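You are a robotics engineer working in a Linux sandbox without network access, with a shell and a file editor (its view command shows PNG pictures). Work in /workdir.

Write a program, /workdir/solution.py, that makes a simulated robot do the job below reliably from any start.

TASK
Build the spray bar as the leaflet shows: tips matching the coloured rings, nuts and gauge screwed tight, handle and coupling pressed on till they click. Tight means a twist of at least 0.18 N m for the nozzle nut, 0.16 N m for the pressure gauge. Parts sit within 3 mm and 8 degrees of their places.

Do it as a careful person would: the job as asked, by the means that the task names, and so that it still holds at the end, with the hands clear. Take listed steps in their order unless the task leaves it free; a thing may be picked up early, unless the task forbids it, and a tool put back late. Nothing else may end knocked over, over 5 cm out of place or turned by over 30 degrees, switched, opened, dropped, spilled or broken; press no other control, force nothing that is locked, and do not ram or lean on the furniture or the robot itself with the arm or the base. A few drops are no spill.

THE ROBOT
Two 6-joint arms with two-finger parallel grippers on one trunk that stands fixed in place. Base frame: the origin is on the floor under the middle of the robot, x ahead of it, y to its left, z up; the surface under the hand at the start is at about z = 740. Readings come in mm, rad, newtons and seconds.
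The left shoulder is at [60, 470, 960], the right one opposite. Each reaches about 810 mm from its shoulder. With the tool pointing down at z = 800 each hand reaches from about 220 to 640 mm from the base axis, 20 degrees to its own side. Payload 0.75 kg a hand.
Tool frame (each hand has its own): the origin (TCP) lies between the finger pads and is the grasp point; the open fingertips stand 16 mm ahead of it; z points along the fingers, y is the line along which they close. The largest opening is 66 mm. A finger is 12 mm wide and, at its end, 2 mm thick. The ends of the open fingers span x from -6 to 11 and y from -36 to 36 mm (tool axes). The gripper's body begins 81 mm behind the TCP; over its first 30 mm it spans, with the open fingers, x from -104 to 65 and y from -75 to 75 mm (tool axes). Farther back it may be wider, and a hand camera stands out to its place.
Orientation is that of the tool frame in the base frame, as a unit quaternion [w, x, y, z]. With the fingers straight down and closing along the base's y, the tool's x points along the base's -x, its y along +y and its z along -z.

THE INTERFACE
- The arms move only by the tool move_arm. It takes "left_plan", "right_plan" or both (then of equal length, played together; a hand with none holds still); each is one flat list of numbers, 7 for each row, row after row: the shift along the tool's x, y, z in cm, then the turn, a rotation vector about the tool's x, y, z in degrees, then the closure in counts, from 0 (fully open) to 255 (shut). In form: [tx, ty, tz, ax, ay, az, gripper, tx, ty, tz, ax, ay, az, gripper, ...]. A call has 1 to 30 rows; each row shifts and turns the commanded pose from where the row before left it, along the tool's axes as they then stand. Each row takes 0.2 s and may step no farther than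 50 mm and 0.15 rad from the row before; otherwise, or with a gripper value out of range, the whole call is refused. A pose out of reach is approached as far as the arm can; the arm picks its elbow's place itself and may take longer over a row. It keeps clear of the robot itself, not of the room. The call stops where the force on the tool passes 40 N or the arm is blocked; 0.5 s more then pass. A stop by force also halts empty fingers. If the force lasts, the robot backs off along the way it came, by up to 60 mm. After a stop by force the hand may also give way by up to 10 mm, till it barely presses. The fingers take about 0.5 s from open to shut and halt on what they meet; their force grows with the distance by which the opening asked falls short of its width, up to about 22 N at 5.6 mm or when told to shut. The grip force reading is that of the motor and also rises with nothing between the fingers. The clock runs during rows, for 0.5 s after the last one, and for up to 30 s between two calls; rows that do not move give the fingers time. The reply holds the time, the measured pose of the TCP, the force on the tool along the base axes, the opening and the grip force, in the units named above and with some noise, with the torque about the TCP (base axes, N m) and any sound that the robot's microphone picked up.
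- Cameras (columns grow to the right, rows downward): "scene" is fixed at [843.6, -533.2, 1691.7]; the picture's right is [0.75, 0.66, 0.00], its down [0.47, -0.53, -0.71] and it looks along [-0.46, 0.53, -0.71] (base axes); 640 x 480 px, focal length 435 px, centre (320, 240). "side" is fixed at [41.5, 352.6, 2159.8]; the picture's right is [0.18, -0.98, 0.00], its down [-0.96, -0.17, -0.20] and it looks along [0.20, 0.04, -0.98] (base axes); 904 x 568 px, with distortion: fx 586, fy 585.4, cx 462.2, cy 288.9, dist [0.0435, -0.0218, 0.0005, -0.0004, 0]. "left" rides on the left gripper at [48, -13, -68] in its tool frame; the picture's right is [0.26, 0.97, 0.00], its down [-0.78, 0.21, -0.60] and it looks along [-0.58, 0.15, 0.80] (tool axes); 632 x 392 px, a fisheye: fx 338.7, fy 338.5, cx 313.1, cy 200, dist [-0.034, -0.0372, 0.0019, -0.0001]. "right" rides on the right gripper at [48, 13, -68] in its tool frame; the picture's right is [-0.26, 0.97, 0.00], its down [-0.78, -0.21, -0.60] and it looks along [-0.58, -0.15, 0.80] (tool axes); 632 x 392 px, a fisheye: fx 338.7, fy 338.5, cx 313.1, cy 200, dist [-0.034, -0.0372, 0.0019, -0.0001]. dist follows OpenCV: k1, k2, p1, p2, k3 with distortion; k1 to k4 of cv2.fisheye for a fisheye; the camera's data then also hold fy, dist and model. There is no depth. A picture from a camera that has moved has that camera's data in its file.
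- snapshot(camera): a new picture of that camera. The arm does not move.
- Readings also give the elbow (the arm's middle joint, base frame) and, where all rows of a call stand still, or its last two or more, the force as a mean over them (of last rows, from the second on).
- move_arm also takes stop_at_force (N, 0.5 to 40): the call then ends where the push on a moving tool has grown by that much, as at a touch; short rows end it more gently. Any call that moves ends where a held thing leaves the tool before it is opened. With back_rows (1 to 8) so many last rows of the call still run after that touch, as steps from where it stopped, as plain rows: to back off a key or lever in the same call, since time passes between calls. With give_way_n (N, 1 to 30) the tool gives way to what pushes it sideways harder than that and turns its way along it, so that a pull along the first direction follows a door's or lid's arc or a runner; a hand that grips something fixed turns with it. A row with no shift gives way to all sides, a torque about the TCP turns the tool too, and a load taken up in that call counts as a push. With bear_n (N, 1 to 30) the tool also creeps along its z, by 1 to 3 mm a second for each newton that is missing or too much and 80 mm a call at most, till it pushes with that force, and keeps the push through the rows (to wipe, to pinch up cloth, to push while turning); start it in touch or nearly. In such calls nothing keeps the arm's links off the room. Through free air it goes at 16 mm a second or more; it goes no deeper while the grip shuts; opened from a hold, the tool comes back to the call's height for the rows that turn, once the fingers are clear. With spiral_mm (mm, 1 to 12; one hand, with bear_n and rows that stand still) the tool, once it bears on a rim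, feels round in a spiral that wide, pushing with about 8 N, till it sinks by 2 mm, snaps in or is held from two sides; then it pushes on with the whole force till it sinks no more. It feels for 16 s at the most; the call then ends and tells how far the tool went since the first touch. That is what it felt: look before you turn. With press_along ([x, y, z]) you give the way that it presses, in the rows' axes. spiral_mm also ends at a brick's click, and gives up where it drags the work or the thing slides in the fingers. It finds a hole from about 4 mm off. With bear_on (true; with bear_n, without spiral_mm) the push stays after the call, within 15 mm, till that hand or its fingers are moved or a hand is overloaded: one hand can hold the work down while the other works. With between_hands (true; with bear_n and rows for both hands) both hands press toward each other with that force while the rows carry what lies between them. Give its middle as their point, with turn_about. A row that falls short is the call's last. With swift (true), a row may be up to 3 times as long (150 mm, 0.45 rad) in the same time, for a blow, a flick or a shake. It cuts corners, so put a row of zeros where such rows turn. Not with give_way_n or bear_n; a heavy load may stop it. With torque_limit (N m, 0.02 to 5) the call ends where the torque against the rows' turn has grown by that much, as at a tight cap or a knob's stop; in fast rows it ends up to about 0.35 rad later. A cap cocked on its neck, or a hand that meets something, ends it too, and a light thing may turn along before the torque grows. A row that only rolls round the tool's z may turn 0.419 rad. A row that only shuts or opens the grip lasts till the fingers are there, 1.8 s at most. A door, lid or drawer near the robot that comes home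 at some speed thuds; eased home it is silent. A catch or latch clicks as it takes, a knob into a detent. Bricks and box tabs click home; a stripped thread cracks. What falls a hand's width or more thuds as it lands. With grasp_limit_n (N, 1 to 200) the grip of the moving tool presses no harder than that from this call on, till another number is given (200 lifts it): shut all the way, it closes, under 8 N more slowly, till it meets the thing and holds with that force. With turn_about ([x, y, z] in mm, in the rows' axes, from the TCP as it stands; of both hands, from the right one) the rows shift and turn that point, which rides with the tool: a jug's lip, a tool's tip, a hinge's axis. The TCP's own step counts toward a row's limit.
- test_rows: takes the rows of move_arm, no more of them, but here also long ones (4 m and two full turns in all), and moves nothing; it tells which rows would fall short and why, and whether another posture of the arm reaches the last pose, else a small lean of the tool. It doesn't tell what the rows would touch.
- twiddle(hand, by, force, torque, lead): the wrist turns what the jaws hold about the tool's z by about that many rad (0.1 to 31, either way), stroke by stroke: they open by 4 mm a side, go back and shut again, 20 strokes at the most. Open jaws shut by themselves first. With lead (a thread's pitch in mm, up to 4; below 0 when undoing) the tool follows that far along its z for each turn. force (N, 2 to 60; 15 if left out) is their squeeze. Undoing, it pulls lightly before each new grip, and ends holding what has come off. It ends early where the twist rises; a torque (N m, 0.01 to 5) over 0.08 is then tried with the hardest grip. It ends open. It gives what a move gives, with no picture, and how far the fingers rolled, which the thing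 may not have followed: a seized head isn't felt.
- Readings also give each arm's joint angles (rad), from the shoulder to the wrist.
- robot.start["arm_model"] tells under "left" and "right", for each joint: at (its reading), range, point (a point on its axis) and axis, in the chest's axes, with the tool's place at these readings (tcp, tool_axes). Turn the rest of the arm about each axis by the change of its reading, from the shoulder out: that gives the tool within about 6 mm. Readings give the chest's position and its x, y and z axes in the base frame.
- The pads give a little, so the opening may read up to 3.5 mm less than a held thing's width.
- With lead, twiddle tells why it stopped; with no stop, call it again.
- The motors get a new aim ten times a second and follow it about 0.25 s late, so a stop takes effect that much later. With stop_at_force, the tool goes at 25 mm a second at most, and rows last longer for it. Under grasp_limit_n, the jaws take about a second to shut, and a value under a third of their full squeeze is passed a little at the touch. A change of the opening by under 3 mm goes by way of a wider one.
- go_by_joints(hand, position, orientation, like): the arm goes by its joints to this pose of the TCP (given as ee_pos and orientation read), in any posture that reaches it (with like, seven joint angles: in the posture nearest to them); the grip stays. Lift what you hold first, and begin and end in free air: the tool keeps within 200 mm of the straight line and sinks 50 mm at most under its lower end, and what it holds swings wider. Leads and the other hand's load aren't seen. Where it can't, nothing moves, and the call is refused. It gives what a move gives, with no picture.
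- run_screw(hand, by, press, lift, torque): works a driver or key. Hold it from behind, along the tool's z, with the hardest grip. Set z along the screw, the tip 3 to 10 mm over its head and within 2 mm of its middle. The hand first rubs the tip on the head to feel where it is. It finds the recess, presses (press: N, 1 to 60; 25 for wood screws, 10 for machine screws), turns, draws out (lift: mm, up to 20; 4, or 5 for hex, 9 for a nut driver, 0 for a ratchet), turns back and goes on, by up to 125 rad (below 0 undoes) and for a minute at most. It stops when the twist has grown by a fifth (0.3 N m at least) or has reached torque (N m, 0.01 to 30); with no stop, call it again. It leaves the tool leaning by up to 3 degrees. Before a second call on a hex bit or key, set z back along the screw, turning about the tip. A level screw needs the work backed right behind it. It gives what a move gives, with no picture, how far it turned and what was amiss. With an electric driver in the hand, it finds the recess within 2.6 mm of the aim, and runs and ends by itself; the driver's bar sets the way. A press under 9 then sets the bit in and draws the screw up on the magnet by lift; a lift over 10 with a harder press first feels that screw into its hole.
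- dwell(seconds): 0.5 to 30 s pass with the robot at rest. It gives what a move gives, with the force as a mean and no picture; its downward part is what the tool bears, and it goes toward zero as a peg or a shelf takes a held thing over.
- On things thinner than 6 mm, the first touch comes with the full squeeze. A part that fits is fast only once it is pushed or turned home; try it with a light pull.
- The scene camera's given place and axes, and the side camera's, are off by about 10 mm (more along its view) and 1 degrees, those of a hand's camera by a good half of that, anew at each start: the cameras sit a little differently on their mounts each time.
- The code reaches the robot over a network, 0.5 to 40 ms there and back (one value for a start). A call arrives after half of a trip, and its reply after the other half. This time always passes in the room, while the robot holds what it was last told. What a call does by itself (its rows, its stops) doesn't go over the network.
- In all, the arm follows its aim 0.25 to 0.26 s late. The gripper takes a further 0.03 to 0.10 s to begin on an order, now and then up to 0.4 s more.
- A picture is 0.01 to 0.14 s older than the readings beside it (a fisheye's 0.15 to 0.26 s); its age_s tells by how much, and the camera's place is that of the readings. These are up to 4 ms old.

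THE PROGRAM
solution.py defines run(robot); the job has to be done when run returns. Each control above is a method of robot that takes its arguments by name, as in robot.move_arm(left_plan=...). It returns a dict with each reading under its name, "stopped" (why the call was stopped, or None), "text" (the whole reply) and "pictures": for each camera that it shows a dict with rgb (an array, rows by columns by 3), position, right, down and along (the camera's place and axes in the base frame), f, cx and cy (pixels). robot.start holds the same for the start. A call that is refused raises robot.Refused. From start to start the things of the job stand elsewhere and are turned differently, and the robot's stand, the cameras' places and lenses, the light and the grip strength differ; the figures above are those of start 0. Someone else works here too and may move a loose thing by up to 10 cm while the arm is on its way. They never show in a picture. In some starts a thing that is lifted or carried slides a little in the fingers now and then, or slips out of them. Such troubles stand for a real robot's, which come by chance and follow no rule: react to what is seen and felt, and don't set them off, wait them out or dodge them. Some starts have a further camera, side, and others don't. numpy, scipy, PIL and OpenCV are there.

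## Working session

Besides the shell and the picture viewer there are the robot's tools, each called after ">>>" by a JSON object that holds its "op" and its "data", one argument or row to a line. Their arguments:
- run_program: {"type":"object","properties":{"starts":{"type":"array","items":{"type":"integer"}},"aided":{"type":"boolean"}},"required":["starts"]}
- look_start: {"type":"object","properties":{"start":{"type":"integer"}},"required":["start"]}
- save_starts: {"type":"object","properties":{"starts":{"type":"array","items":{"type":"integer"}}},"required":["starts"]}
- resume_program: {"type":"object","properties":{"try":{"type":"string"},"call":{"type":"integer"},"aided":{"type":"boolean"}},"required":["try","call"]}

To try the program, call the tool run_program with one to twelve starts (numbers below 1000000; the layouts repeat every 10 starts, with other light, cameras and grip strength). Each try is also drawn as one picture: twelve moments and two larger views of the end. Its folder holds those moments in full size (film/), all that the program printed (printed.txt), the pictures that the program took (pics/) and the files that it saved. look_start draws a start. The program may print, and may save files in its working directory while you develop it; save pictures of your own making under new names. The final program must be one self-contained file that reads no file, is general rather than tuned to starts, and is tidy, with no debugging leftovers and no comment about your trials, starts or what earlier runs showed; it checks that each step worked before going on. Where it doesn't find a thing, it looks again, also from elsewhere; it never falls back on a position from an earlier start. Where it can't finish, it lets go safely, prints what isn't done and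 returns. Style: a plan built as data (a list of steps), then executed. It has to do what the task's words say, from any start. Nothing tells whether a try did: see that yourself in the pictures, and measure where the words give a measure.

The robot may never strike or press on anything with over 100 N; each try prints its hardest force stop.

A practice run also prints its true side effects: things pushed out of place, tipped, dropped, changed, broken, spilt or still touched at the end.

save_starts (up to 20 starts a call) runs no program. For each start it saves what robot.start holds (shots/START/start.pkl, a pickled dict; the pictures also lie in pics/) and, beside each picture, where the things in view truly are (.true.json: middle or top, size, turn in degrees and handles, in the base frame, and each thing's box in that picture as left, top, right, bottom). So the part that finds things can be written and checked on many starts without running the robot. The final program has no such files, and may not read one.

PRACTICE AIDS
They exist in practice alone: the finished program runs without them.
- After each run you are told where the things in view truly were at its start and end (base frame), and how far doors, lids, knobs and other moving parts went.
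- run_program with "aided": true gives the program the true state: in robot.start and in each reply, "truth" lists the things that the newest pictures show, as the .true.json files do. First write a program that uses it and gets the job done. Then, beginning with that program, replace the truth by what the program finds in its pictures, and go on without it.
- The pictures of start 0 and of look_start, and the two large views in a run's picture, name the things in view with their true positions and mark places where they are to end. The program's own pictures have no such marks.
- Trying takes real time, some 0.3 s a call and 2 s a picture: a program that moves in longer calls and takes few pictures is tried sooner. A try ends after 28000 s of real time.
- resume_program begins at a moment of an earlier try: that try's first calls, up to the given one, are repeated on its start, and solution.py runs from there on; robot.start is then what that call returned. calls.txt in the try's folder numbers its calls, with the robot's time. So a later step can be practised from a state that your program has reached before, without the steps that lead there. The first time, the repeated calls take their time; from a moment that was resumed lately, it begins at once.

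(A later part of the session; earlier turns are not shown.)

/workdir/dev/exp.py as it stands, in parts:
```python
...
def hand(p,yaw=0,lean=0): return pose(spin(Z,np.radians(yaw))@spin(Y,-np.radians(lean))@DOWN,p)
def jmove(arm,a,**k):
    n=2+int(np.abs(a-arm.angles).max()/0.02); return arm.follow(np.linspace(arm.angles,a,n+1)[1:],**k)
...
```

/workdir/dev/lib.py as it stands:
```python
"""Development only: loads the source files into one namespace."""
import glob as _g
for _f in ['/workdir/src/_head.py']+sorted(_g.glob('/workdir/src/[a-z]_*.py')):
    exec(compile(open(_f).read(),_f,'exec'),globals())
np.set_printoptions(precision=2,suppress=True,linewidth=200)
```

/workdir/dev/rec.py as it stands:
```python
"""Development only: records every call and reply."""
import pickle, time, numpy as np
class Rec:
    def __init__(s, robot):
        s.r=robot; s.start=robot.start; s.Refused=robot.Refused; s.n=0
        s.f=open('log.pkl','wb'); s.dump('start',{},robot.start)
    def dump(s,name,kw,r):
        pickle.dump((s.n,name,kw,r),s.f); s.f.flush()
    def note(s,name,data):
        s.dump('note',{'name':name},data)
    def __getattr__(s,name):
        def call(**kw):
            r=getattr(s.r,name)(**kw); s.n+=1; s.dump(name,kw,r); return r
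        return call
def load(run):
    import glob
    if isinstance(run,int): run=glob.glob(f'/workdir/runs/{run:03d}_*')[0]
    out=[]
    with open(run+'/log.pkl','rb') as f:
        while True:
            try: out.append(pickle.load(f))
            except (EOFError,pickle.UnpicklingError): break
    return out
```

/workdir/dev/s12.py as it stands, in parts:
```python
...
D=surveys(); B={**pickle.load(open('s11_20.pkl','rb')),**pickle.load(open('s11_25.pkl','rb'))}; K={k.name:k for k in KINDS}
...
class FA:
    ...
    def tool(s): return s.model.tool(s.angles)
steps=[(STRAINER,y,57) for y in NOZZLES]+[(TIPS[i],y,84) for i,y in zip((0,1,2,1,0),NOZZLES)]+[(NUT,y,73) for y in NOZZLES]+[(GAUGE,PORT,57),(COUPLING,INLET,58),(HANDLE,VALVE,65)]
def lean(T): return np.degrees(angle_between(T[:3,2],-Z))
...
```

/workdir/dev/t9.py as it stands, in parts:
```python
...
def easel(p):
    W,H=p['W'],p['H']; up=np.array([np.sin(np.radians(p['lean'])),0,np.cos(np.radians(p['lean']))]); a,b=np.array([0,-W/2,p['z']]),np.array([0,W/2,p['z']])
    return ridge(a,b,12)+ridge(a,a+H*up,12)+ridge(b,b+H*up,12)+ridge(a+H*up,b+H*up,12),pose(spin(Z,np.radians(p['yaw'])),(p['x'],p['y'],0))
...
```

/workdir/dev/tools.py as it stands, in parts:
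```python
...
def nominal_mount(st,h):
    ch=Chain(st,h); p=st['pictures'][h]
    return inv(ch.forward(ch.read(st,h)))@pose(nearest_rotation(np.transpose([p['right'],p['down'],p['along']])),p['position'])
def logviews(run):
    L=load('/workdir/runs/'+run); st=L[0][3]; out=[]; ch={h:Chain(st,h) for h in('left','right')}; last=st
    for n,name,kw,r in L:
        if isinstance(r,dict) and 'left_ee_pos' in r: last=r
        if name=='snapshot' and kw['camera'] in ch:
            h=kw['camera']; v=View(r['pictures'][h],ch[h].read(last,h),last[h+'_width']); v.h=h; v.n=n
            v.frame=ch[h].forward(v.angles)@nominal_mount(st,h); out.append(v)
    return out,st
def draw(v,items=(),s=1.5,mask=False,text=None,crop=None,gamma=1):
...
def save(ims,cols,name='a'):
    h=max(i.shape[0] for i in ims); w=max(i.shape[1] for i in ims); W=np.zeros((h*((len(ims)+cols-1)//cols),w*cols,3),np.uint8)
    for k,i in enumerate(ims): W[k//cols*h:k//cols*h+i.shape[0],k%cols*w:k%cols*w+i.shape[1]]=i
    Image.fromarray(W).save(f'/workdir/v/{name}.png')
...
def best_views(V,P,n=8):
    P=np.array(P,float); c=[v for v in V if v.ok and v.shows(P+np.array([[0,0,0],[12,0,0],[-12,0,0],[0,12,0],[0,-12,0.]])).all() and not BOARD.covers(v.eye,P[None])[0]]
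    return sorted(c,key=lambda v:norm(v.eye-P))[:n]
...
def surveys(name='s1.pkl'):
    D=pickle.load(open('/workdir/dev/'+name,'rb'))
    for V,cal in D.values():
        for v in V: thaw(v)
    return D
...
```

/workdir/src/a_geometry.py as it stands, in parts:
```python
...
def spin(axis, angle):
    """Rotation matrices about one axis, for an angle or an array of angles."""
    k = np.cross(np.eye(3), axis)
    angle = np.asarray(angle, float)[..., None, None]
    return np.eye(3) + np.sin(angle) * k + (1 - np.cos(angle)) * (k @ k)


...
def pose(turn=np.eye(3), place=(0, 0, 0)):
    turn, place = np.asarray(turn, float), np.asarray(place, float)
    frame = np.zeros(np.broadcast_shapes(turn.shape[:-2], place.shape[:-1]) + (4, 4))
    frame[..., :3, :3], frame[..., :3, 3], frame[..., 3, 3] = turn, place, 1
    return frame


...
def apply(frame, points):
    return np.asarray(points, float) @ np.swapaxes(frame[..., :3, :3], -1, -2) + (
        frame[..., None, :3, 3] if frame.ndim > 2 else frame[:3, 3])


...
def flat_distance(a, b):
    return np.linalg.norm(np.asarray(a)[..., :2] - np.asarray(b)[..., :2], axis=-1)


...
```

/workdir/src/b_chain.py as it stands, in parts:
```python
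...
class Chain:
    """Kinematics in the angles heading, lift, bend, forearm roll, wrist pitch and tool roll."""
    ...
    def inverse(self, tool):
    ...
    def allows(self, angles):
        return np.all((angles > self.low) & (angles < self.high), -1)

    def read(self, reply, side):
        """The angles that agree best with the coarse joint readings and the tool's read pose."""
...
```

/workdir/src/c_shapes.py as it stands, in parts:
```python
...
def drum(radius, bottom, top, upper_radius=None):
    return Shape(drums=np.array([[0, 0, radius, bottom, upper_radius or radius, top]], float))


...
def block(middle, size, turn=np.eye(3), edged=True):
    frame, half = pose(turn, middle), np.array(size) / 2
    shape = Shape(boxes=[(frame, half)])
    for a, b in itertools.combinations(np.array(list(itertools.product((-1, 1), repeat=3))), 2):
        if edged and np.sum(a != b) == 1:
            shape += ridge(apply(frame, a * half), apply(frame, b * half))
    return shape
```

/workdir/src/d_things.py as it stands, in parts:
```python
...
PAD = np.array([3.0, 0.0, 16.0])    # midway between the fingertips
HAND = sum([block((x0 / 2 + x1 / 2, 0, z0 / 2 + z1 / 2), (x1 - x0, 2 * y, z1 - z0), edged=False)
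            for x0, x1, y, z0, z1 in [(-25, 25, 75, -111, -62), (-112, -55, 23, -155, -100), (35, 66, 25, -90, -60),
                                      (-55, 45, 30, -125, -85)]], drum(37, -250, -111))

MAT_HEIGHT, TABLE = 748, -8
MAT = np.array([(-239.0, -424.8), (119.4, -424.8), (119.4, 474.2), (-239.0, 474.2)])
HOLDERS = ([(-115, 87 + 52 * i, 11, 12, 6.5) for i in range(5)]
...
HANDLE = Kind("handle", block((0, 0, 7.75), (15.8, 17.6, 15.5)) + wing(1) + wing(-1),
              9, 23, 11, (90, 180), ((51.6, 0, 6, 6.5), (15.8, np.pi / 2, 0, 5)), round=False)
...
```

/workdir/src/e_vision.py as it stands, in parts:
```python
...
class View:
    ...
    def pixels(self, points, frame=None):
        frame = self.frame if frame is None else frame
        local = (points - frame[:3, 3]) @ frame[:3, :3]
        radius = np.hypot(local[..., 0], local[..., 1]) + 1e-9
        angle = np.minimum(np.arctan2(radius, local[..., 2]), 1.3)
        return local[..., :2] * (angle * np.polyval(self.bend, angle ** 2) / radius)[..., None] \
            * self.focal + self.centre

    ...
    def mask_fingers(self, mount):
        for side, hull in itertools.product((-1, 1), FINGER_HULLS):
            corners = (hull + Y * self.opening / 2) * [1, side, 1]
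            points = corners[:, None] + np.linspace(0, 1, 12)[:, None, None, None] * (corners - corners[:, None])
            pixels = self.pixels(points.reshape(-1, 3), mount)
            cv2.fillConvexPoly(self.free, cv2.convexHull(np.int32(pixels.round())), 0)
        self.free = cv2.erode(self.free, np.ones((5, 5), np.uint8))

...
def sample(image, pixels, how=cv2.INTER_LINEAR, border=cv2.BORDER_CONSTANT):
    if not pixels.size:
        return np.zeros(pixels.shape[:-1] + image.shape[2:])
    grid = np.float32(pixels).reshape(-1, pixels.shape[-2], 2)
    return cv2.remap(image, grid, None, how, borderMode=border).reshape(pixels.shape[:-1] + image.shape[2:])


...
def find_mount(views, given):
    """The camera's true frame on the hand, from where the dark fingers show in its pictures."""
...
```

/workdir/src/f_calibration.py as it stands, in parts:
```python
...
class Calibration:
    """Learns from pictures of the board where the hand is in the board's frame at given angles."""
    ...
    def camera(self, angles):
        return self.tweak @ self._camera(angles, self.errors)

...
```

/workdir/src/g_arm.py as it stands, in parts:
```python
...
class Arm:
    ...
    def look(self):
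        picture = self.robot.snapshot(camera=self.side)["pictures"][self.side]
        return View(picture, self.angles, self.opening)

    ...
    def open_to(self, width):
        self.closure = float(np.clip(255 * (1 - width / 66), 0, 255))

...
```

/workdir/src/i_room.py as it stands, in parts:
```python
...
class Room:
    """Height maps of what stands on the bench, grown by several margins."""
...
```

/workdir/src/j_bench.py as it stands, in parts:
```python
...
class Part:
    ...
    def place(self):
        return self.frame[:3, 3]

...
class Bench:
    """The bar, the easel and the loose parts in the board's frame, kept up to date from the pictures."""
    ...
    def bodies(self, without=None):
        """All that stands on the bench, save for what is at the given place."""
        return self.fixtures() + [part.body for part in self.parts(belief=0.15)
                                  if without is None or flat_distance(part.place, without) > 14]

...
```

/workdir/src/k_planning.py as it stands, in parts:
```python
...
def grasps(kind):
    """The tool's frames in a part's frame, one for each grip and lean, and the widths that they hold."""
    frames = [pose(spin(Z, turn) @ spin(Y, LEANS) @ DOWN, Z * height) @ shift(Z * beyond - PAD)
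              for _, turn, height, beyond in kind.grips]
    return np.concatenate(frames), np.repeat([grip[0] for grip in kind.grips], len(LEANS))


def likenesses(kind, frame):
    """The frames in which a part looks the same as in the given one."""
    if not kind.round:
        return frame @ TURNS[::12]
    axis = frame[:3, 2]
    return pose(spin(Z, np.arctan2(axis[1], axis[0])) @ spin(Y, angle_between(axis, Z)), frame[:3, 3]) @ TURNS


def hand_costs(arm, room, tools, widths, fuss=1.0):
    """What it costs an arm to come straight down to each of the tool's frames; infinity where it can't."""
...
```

```bash
cd /workdir/dev; cat > s13.py <<'EOF'
exec(open('s12.py').read().split("for s in map")[0])
for s,pl,n in[(20,(104,77),8),(21,(96,92),9),(24,(167,-288),8),(26,(86,45),14),(26,(-106,-447),17),(27,(86,45),14)]:
    arms=[FA(h,c) for h,c in D[s][1].items()]; b=Bench(); b.easel=B[s][1]
    b.loose=[Part(K[n],f,0.6) for n,f,be in B[s][0] if be>0.14]
    p=min(b.loose,key=lambda p:flat_distance(p.place,pl)); G,W=grasps(p.kind); tools=likenesses(p.kind,p.frame)[:,None]@G
    print(s,p.kind.name,p.place,p.frame[:3,2],'easel',b.easel[:2,3],np.degrees(np.arctan2(b.easel[1,0],b.easel[0,0])),[(q.kind.name,q.place.round()) for q in b.loose if q is not p and flat_distance(q.place,pl)<110])
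    built=BAR
    for kind,y,z in steps[:n]: built=built+kind.shape.at(0,y,z+kind.foot-3)
    I=np.eye(4)
    for name,bodies in[('none',[]),('easel',[(EASEL,b.easel)]),('bar',[(BAR,I)]),('e+bar',[(EASEL,b.easel),(BAR,I)]),('all',b.bodies(p.place)),('built',b.bodies(p.place)+[(built,I)])]:
        o=[]
        for a in arms:
            c=hand_costs(a,Room(bodies),tools,W); i=np.unravel_index(c.argmin(),c.shape); T=tools[i]
            o.append('%s n%d c%.1f lean%.0f l%d z-az%.0f'%(a.side[0],np.isfinite(c).sum(),c[i],lean(T),np.degrees(LEANS[i[1]%72]),np.degrees(np.arctan2(T[1,2],T[0,2]))))
        print('   ',name,o)
EOF
python s13.py
```

```text
20 yellow tip [103.76  77.29   7.44] [-0. -0.  1.] easel [176.09 -33.54] -5.24084300068974 []
    none ['l n7 c1.8 lean40 l-40 z-az-42', 'r n23 c1.3 lean30 l-29 z-az47']
    easel ['l n7 c1.8 lean40 l-40 z-az-42', 'r n23 c1.3 lean30 l-29 z-az47']
    bar ['l n0 cinf lean175 l-175 z-az-162', 'r n0 cinf lean175 l-175 z-az-162']
    e+bar ['l n0 cinf lean175 l-175 z-az-162', 'r n0 cinf lean175 l-175 z-az-162']
    all ['l n0 cinf lean175 l-175 z-az-162', 'r n0 cinf lean175 l-175 z-az-162']
    built ['l n0 cinf lean175 l-175 z-az-162', 'r n0 cinf lean175 l-175 z-az-162']
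21 red tip [95.78 91.6   7.55] [-0. -0.  1.] easel [178.5   -2.75] 4.318464292403565 []
    none ['l n0 cinf lean175 l-175 z-az-143', 'r n0 cinf lean175 l-175 z-az-143']
    easel ['l n0 cinf lean175 l-175 z-az-143', 'r n0 cinf lean175 l-175 z-az-143']
    bar ['l n0 cinf lean175 l-175 z-az-143', 'r n0 cinf lean175 l-175 z-az-143']
    e+bar ['l n0 cinf lean175 l-175 z-az-143', 'r n0 cinf lean175 l-175 z-az-143']
    all ['l n0 cinf lean175 l-175 z-az-143', 'r n0 cinf lean175 l-175 z-az-143']
    built ['l n0 cinf lean175 l-175 z-az-143', 'r n0 cinf lean175 l-175 z-az-143']
24 yellow tip [ 166.81 -287.96   -0.72] [-0. -0.  1.] easel [178.    82.46] 3.396971844878302 [('gauge', array([  98., -272.,   33.]))]
    none ['l n0 cinf lean175 l-175 z-az-154', 'r n45 c0.8 lean25 l25 z-az26']
    easel ['l n0 cinf lean175 l-175 z-az-154', 'r n45 c0.8 lean25 l25 z-az26']
    bar ['l n0 cinf lean175 l-175 z-az-154', 'r n39 c0.8 lean25 l25 z-az26']
    e+bar ['l n0 cinf lean175 l-175 z-az-154', 'r n39 c0.8 lean25 l25 z-az26']
    all ['l n0 cinf lean175 l-175 z-az-154', 'r n0 cinf lean175 l-175 z-az-154']
    built ['l n0 cinf lean175 l-175 z-az-154', 'r n0 cinf lean175 l-175 z-az-154']
26 nut [86.32 45.09 11.4 ] [-0.01  0.    1.  ] easel [177.78  61.76] -1.5865383782746012 []
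    none ['l n10 c1.9 lean40 l-40 z-az-49', 'r n67 c0.8 lean25 l-25 z-az40']
    easel ['l n10 c1.9 lean40 l-40 z-az-49', 'r n67 c0.8 lean25 l-25 z-az40']
    bar ['l n0 cinf lean175 l-175 z-az176', 'r n0 cinf lean175 l-175 z-az176']
    e+bar ['l n0 cinf lean175 l-175 z-az176', 'r n0 cinf lean175 l-175 z-az176']
    all ['l n0 cinf lean175 l-175 z-az176', 'r n0 cinf lean175 l-175 z-az176']
    built ['l n0 cinf lean175 l-175 z-az176', 'r n0 cinf lean175 l-175 z-az176']
26 handle [-106.23 -447.48    3.51] [-0.57 -0.8   0.18] easel [177.78  61.76] -1.5865383782746012 [('red tip', array([ -32., -418.,    7.]))]
    none ['l n0 cinf lean96 l-175 z-az-124', 'r n0 cinf lean96 l-175 z-az-124']
    easel ['l n0 cinf lean96 l-175 z-az-124', 'r n0 cinf lean96 l-175 z-az-124']
    bar ['l n0 cinf lean96 l-175 z-az-124', 'r n0 cinf lean96 l-175 z-az-124']
    e+bar ['l n0 cinf lean96 l-175 z-az-124', 'r n0 cinf lean96 l-175 z-az-124']
    all ['l n0 cinf lean96 l-175 z-az-124', 'r n0 cinf lean96 l-175 z-az-124']
    built ['l n0 cinf lean96 l-175 z-az-124', 'r n0 cinf lean96 l-175 z-az-124']
27 red tip [113.09 -13.1    7.33] [-0.  0.  1.] easel [179.17 -31.81] -0.2744643543034909 []
    none ['l n0 cinf lean175 l-175 z-az178', 'r n75 c0.6 lean20 l-20 z-az42']
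    easel ['l n0 cinf lean175 l-175 z-az178', 'r n75 c0.6 lean20 l-20 z-az42']
    bar ['l n0 cinf lean175 l-175 z-az178', 'r n33 c0.8 lean20 l-20 z-az72']
    e+bar ['l n0 cinf lean175 l-175 z-az178', 'r n33 c0.8 lean20 l-20 z-az72']
    all ['l n0 cinf lean175 l-175 z-az178', 'r n19 c1.0 lean15 l-14 z-az27']
    built ['l n0 cinf lean175 l-175 z-az178', 'r n11 c1.0 lean15 l-14 z-az27']
```

```bash
cd /workdir; ls v | head -50; cat > solution.py <<'EOF'
import sys; sys.path.insert(0,'/workdir/dev')
from exp import *
POSES={'left':[((240,110,1000),0,-8,52),((400,120,930),-90,0,36),((470,130,1010),-10,12,66),((430,280,1000),90,0,66)],
 'right':[((240,-200,1000),0,-8,52),((420,-250,930),90,0,36),((480,-220,1010),10,12,66),((430,-400,1000),-90,0,66)]}
def run(robot):
    robot=Rec(robot); arms={h:Arm(robot,h) for h in POSES}
    for h in ('right','left'):
        arm=arms[h]
        for p,yaw,lean,w in POSES[h]:
            arm.open_to(w); jmove(arm,arm.chain.inverse(hand(p,yaw,lean)),rest=1); arm.look()
        jmove(arm,arm.chain.inverse(hand((340,450 if h=='left' else -450,1000))))
    L,R=arms['left'],arms['right']
    # left camera looks along -y, level
    jmove(R,R.chain.inverse(hand((380,-170,900))))
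    T=pose(spin(Z,-np.pi/2)@spin(Y,-np.radians(50))@DOWN,(380,60,900)); print(L.chain.inverse(T))
    jmove(L,L.chain.inverse(T),rest=2)
    for w,yaws in((66,(-90,-45,0,45,90,135)),(30,(90,0)),(0,(-90,))):
        for yaw in yaws:
            a=R.chain.inverse(hand((380,-170,900),yaw)); print(yaw,R.chain.allows(a))
            if not R.chain.allows(a): continue
            R.open_to(w); jmove(R,a,rest=2); L.look(); robot.note('other',(R.angles,R.opening))
    for yaw in (90,0):
        T=pose(spin(X,np.radians(80))@spin(Z,np.radians(yaw))@DOWN,(380,-120,960)); a=R.chain.inverse(T); print(a,R.chain.allows(a))
        if R.chain.allows(a): R.open_to(40); jmove(R,a,rest=2); L.look(); robot.note('other',(R.angles,R.opening))
EOF
```

```text
a.png
b.png
c.png
d.png
sheet0.png
sheet1.png
sheet2.png
```

>>> {"op": "run_program", "data": {
  "starts": [1]
}}

```text
start 1: the program ran to its end; ended at 77 s after 43 calls; force stops 0; side effects: none; picture: runs/018_start1/film.png
truly, at the start (base frame, mm): nozzle strainer middle [398.0, 362.0, 764.0], turned 109.0 degrees; red spray tip middle [616.0, 7.0, 759.0], turned 15.0 degrees; nozzle strainer middle [399.0, 459.0, 756.0], turned 32.0 degrees; yellow spray tip middle [353.0, -351.0, 759.0], turned -123.0 degrees; nozzle strainer middle [438.0, 7.0, 764.0], turned 101.0 degrees; blue spray tip middle [318.0, -190.0, 759.0], turned -80.0 degrees; nozzle strainer middle [342.0, 270.0, 764.0], turned -167.0 degrees; yellow spray tip middle [423.0, -35.0, 759.0], turned -20.0 degrees; nozzle strainer middle [596.0, 213.0, 764.0], turned -70.0 degrees; red spray tip middle [392.0, -97.0, 759.0], turned -23.0 degrees; nozzle nut middle [675.0, 178.0, 752.0], turned 45.0 degrees; nozzle nut middle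 [432.0, 302.0, 760.0], turned -144.0 degrees; nozzle nut middle [357.0, 95.0, 760.0], turned -19.0 degrees; nozzle nut middle [695.0, 256.0, 752.0], turned 89.0 degrees; nozzle nut middle [523.0, 378.0, 760.0], turned -177.0 degrees; pressure gauge middle [589.0, -481.0, 771.0], turned 81.0 degrees
truly, at the end (base frame, mm): nozzle strainer middle [398.0, 362.0, 764.0], turned 109.0 degrees; red spray tip middle [616.0, 7.0, 759.0], turned 15.0 degrees; nozzle strainer middle [399.0, 459.0, 756.0], turned 32.0 degrees; yellow spray tip middle [353.0, -351.0, 759.0], turned -123.0 degrees; nozzle strainer middle [438.0, 7.0, 764.0], turned 101.0 degrees; blue spray tip middle [318.0, -190.0, 759.0], turned -80.0 degrees; nozzle strainer middle [342.0, 270.0, 764.0], turned -167.0 degrees; yellow spray tip middle [423.0, -35.0, 759.0], turned -20.0 degrees; nozzle strainer middle [596.0, 213.0, 764.0], turned -70.0 degrees; red spray tip middle [392.0, -97.0, 759.0], turned -23.0 degrees; nozzle nut middle [675.0, 178.0, 752.0], turned 45.0 degrees; nozzle nut middle [432.0, 302.0, 760.0], turned -144.0 degrees; nozzle nut middle [357.0, 95.0, 760.0], turned -19.0 degrees; nozzle nut middle [695.0, 256.0, 752.0], turned 89.0 degrees; nozzle nut middle [523.0, 378.0, 760.0], turned -177.0 degrees; pressure gauge middle [589.0, -481.0, 771.0], turned 81.0 degrees
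[-0.68  0.97  1.63 -1.23  0.69  1.81]
-90 True
-45 True
0 True
45 True
90 True
135 True
90 True
0 True
-90 True
[ 0.45  1.03  1.88  1.8   1.15 -2.44] True
[ 0.45  1.03  1.88  1.8   1.15 -0.87] True
```

```bash
cd /workdir/dev; cat > s14.py <<'EOF'
from tools import *
V,st=logviews('018_start1'); L=load('/workdir/runs/018_start1'); other={n:r for n,name,kw,r in L if name=='note'}
cal={}
for h in('left','right'):
    vs=[v for v in V if v.h==h and v.n not in other]
    M,sc=find_mount(vs,nominal_mount(st,h)); c=cal[h]=Calibration(Chain(st,h),M)
    for v in vs: v.mask_fingers(M); print(c.place(v,BOARD+BAR),end=' ')
vs=[v for v in V if v.n in other]
for v in vs:
    for c in cal.values(): c.tweak=np.eye(4)
    v.frame=cal['left'].camera(v.angles); v.tool=cal['right'].tool(other[v.n][0]); v.w=other[v.n][1]
pickle.dump(vs,open('s14.pkl','wb'))
save([draw(v,s=1,gamma=.5,text=str(v.n)) for v in vs],3,'a')
EOF
python s14.py
```

```text
True True True True True True True True 
```

View /workdir/v/a.png

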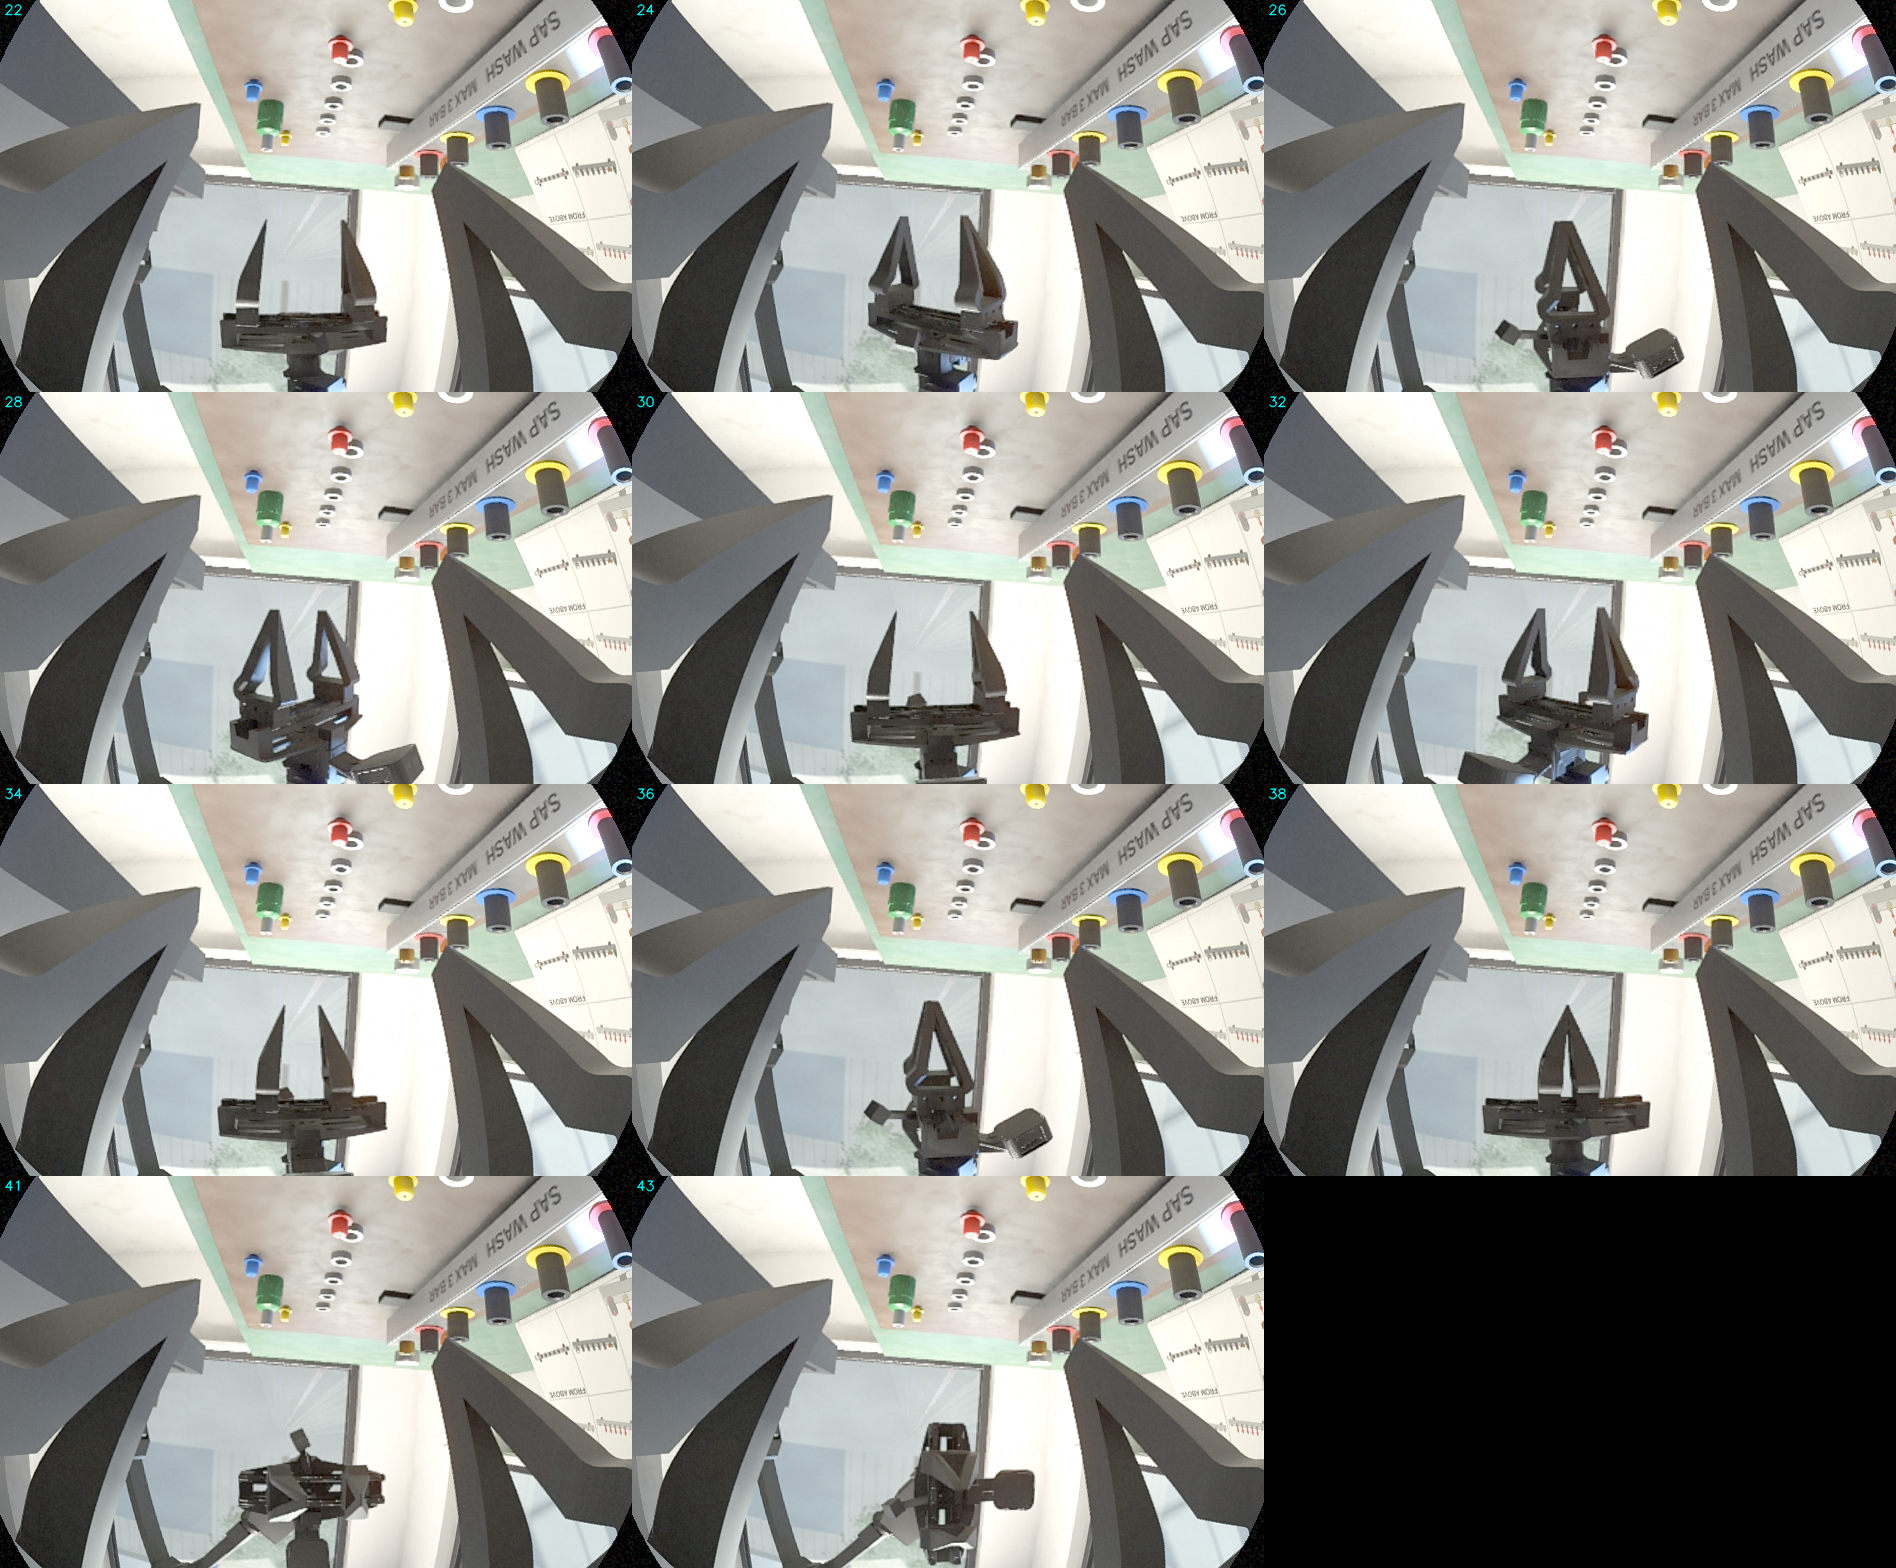

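```bash
cd /workdir/dev; cat > s15.py <<'EOF'
from tools import *
vs={v.n:v for v in pickle.load(open('s14.pkl','rb'))}
def ortho(v,a,b,c0,ra,rb,res=0.4,gamma=.45):
    A=np.arange(*ra,res); Bb=np.arange(*rb,res); G=np.array(c0,float)+A[None,:,None]*a+Bb[:,None,None]*b
    im=np.uint8(255*(sample(v.image,v.pixels(apply(v.tool,G)),cv2.INTER_CUBIC).clip(0,255)/255)**gamma).copy()
    for k in range(ra[0],ra[1],20):
        i=int((k-ra[0])/res); im[:,i]=im[:,i]*.6+np.array([0,100,100]); cv2.putText(im,str(k),(i+2,10),0,.35,(255,0,0))
    for k in range(rb[0],rb[1],20):
        i=int((k-rb[0])/res); im[i]=im[i]*.6+np.array([0,100,100]); cv2.putText(im,str(k),(2,i+10),0,.35,(255,0,0))
    cv2.putText(im,'%d eye %s'%(v.n,apply(inv(v.tool),v.eye).round()),(40,30),0,.45,(255,0,0)); return im
save([ortho(vs[36],X,Z,(0,0,0),(-140,100),(-180,30)),ortho(vs[38],Y,Z,(0,0,0),(-120,120),(-180,30)),ortho(vs[34],Y,Z,(0,0,0),(-120,120),(-180,30)),
      ortho(vs[43],X,Y,(0,0,-85),(-140,100),(-100,100)),ortho(vs[41],X,Y,(0,0,-85),(-140,100),(-100,100)),ortho(vs[30],Y,Z,(0,0,0),(-120,120),(-180,30))],3,'a')
EOF
python s15.py
```

```text
(no output)
```

View /workdir/v/a.png

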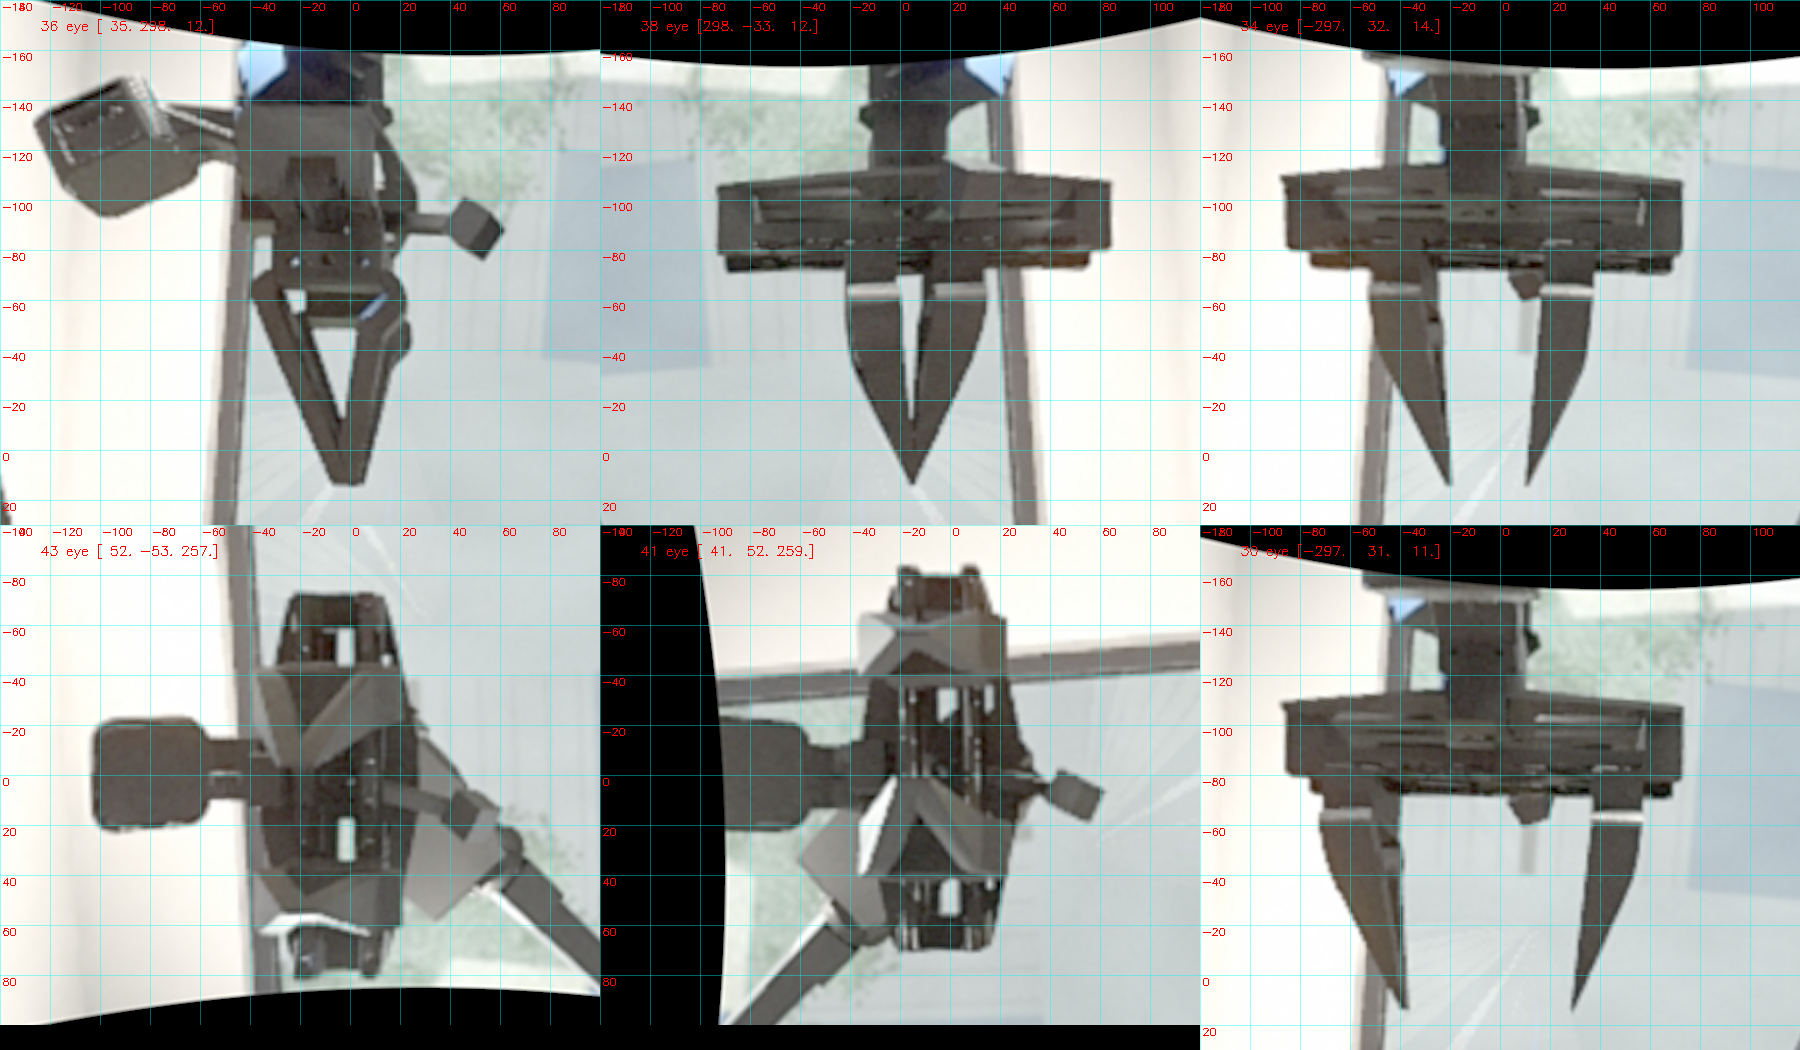

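```bash
cd /workdir; python - <<'EOF'
s=open('src/d_things.py').read()
a=s.index('HAND = sum'); b=s.index('MAT_HEIGHT, TABLE')
s=s[:a]+'''HAND = sum([block((x0 / 2 + x1 / 2, 0, z0 / 2 + z1 / 2), (x1 - x0, 2 * y, z1 - z0), edged=False)
            for x0, x1, y, z0, z1 in [(-20, 20, 76, -111, -73), (-33, 28, 40, -111, -77), (46, 64, 21, -96, -77),
                                      (-65, 28, 15, -135, -111), (20, 46, 14, -94, -85)]],
           block((-86, 0, -118), (43, 44, 24), spin(Y, 0.43), edged=False) + drum(32, -250, -135))

'''+s[b:]
open('src/d_things.py','w').write(s)
EOF
cd dev; cat > a.py <<'EOF'
from tools import *
D=surveys(); B=pickle.load(open('s11_25.pkl','rb'))
f=[f for n,f,be in B[26][0] if n=='handle'][0]; print(f)
vs=best_views(D[26][0],f[:3,3],4)
save([draw(v,it,s=5,crop=(f[:3,3],45),gamma=.7) for it in ([],[(HANDLE.shape,f)]) for v in vs],len(vs),'a')
print(apply(HAND.boxes[0][0],np.array([[1,0,1],[1,0,-1],[-1,0,1],[-1,0,-1]])*HAND.boxes[0][1]))
EOF
python a.py; python s13.py
```

```text
[[   0.1     0.81   -0.57 -106.23]
 [  -0.29   -0.53   -0.8  -447.48]
 [  -0.95    0.25    0.18    3.51]
 [   0.      0.      0.      1.  ]]
[[ -61.45    0.   -116.06]
 [ -71.46    0.   -137.87]
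 [-100.54    0.    -98.13]
 [-110.55    0.   -119.94]]
20 yellow tip [103.76  77.29   7.44] [-0. -0.  1.] easel [176.09 -33.54] -5.24084300068974 []
    none ['l n7 c1.8 lean40 l-40 z-az-42', 'r n24 c1.3 lean30 l-29 z-az47']
    easel ['l n7 c1.8 lean40 l-40 z-az-42', 'r n24 c1.3 lean30 l-29 z-az47']
    bar ['l n0 cinf lean175 l-175 z-az-162', 'r n1 c5.6 lean30 l-29 z-az33']
    e+bar ['l n0 cinf lean175 l-175 z-az-162', 'r n1 c5.6 lean30 l-29 z-az33']
    all ['l n0 cinf lean175 l-175 z-az-162', 'r n1 c5.6 lean30 l-29 z-az33']
    built ['l n0 cinf lean175 l-175 z-az-162', 'r n1 c5.6 lean30 l-29 z-az33']
21 red tip [95.78 91.6   7.55] [-0. -0.  1.] easel [178.5   -2.75] 4.318464292403565 []
    none ['l n0 cinf lean175 l-175 z-az-143', 'r n0 cinf lean175 l-175 z-az-143']
    easel ['l n0 cinf lean175 l-175 z-az-143', 'r n0 cinf lean175 l-175 z-az-143']
    bar ['l n0 cinf lean175 l-175 z-az-143', 'r n0 cinf lean175 l-175 z-az-143']
    e+bar ['l n0 cinf lean175 l-175 z-az-143', 'r n0 cinf lean175 l-175 z-az-143']
    all ['l n0 cinf lean175 l-175 z-az-143', 'r n0 cinf lean175 l-175 z-az-143']
    built ['l n0 cinf lean175 l-175 z-az-143', 'r n0 cinf lean175 l-175 z-az-143']
24 yellow tip [ 166.81 -287.96   -0.72] [-0. -0.  1.] easel [178.    82.46] 3.396971844878302 [('gauge', array([  98., -272.,   33.]))]
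    none ['l n0 cinf lean175 l-175 z-az-154', 'r n45 c0.8 lean25 l25 z-az26']
    easel ['l n0 cinf lean175 l-175 z-az-154', 'r n45 c0.8 lean25 l25 z-az26']
    bar ['l n0 cinf lean175 l-175 z-az-154', 'r n40 c0.8 lean25 l25 z-az26']
    e+bar ['l n0 cinf lean175 l-175 z-az-154', 'r n40 c0.8 lean25 l25 z-az26']
    all ['l n0 cinf lean175 l-175 z-az-154', 'r n3 c2.1 lean20 l-20 z-az-4']
    built ['l n0 cinf lean175 l-175 z-az-154', 'r n3 c2.1 lean20 l-20 z-az-4']
26 nut [86.32 45.09 11.4 ] [-0.01  0.    1.  ] easel [177.78  61.76] -1.5865383782746012 []
    none ['l n11 c1.9 lean40 l-40 z-az-49', 'r n73 c0.8 lean25 l-25 z-az40']
    easel ['l n11 c1.9 lean40 l-40 z-az-49', 'r n73 c0.8 lean25 l-25 z-az40']
    bar ['l n0 cinf lean175 l-175 z-az176', 'r n2 c9.0 lean25 l-25 z-az70']
    e+bar ['l n0 cinf lean175 l-175 z-az176', 'r n2 c9.0 lean25 l-25 z-az70']
    all ['l n0 cinf lean175 l-175 z-az176', 'r n2 c9.0 lean25 l-25 z-az70']
    built ['l n0 cinf lean175 l-175 z-az176', 'r n0 cinf lean175 l-175 z-az176']
26 handle [-106.23 -447.48    3.51] [-0.57 -0.8   0.18] easel [177.78  61.76] -1.5865383782746012 [('red tip', array([ -32., -418.,    7.]))]
    none ['l n0 cinf lean96 l-175 z-az-124', 'r n0 cinf lean96 l-175 z-az-124']
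    easel ['l n0 cinf lean96 l-175 z-az-124', 'r n0 cinf lean96 l-175 z-az-124']
    bar ['l n0 cinf lean96 l-175 z-az-124', 'r n0 cinf lean96 l-175 z-az-124']
    e+bar ['l n0 cinf lean96 l-175 z-az-124', 'r n0 cinf lean96 l-175 z-az-124']
    all ['l n0 cinf lean96 l-175 z-az-124', 'r n0 cinf lean96 l-175 z-az-124']
    built ['l n0 cinf lean96 l-175 z-az-124', 'r n0 cinf lean96 l-175 z-az-124']
27 red tip [113.09 -13.1    7.33] [-0.  0.  1.] easel [179.17 -31.81] -0.2744643543034909 []
    none ['l n0 cinf lean175 l-175 z-az178', 'r n78 c0.6 lean20 l-20 z-az42']
    easel ['l n0 cinf lean175 l-175 z-az178', 'r n78 c0.6 lean20 l-20 z-az42']
    bar ['l n0 cinf lean175 l-175 z-az178', 'r n40 c0.7 lean15 l-14 z-az27']
    e+bar ['l n0 cinf lean175 l-175 z-az178', 'r n40 c0.7 lean15 l-14 z-az27']
    all ['l n0 cinf lean175 l-175 z-az178', 'r n30 c0.7 lean15 l-14 z-az27']
    built ['l n0 cinf lean175 l-175 z-az178', 'r n17 c1.0 lean20 l-20 z-az27']
```

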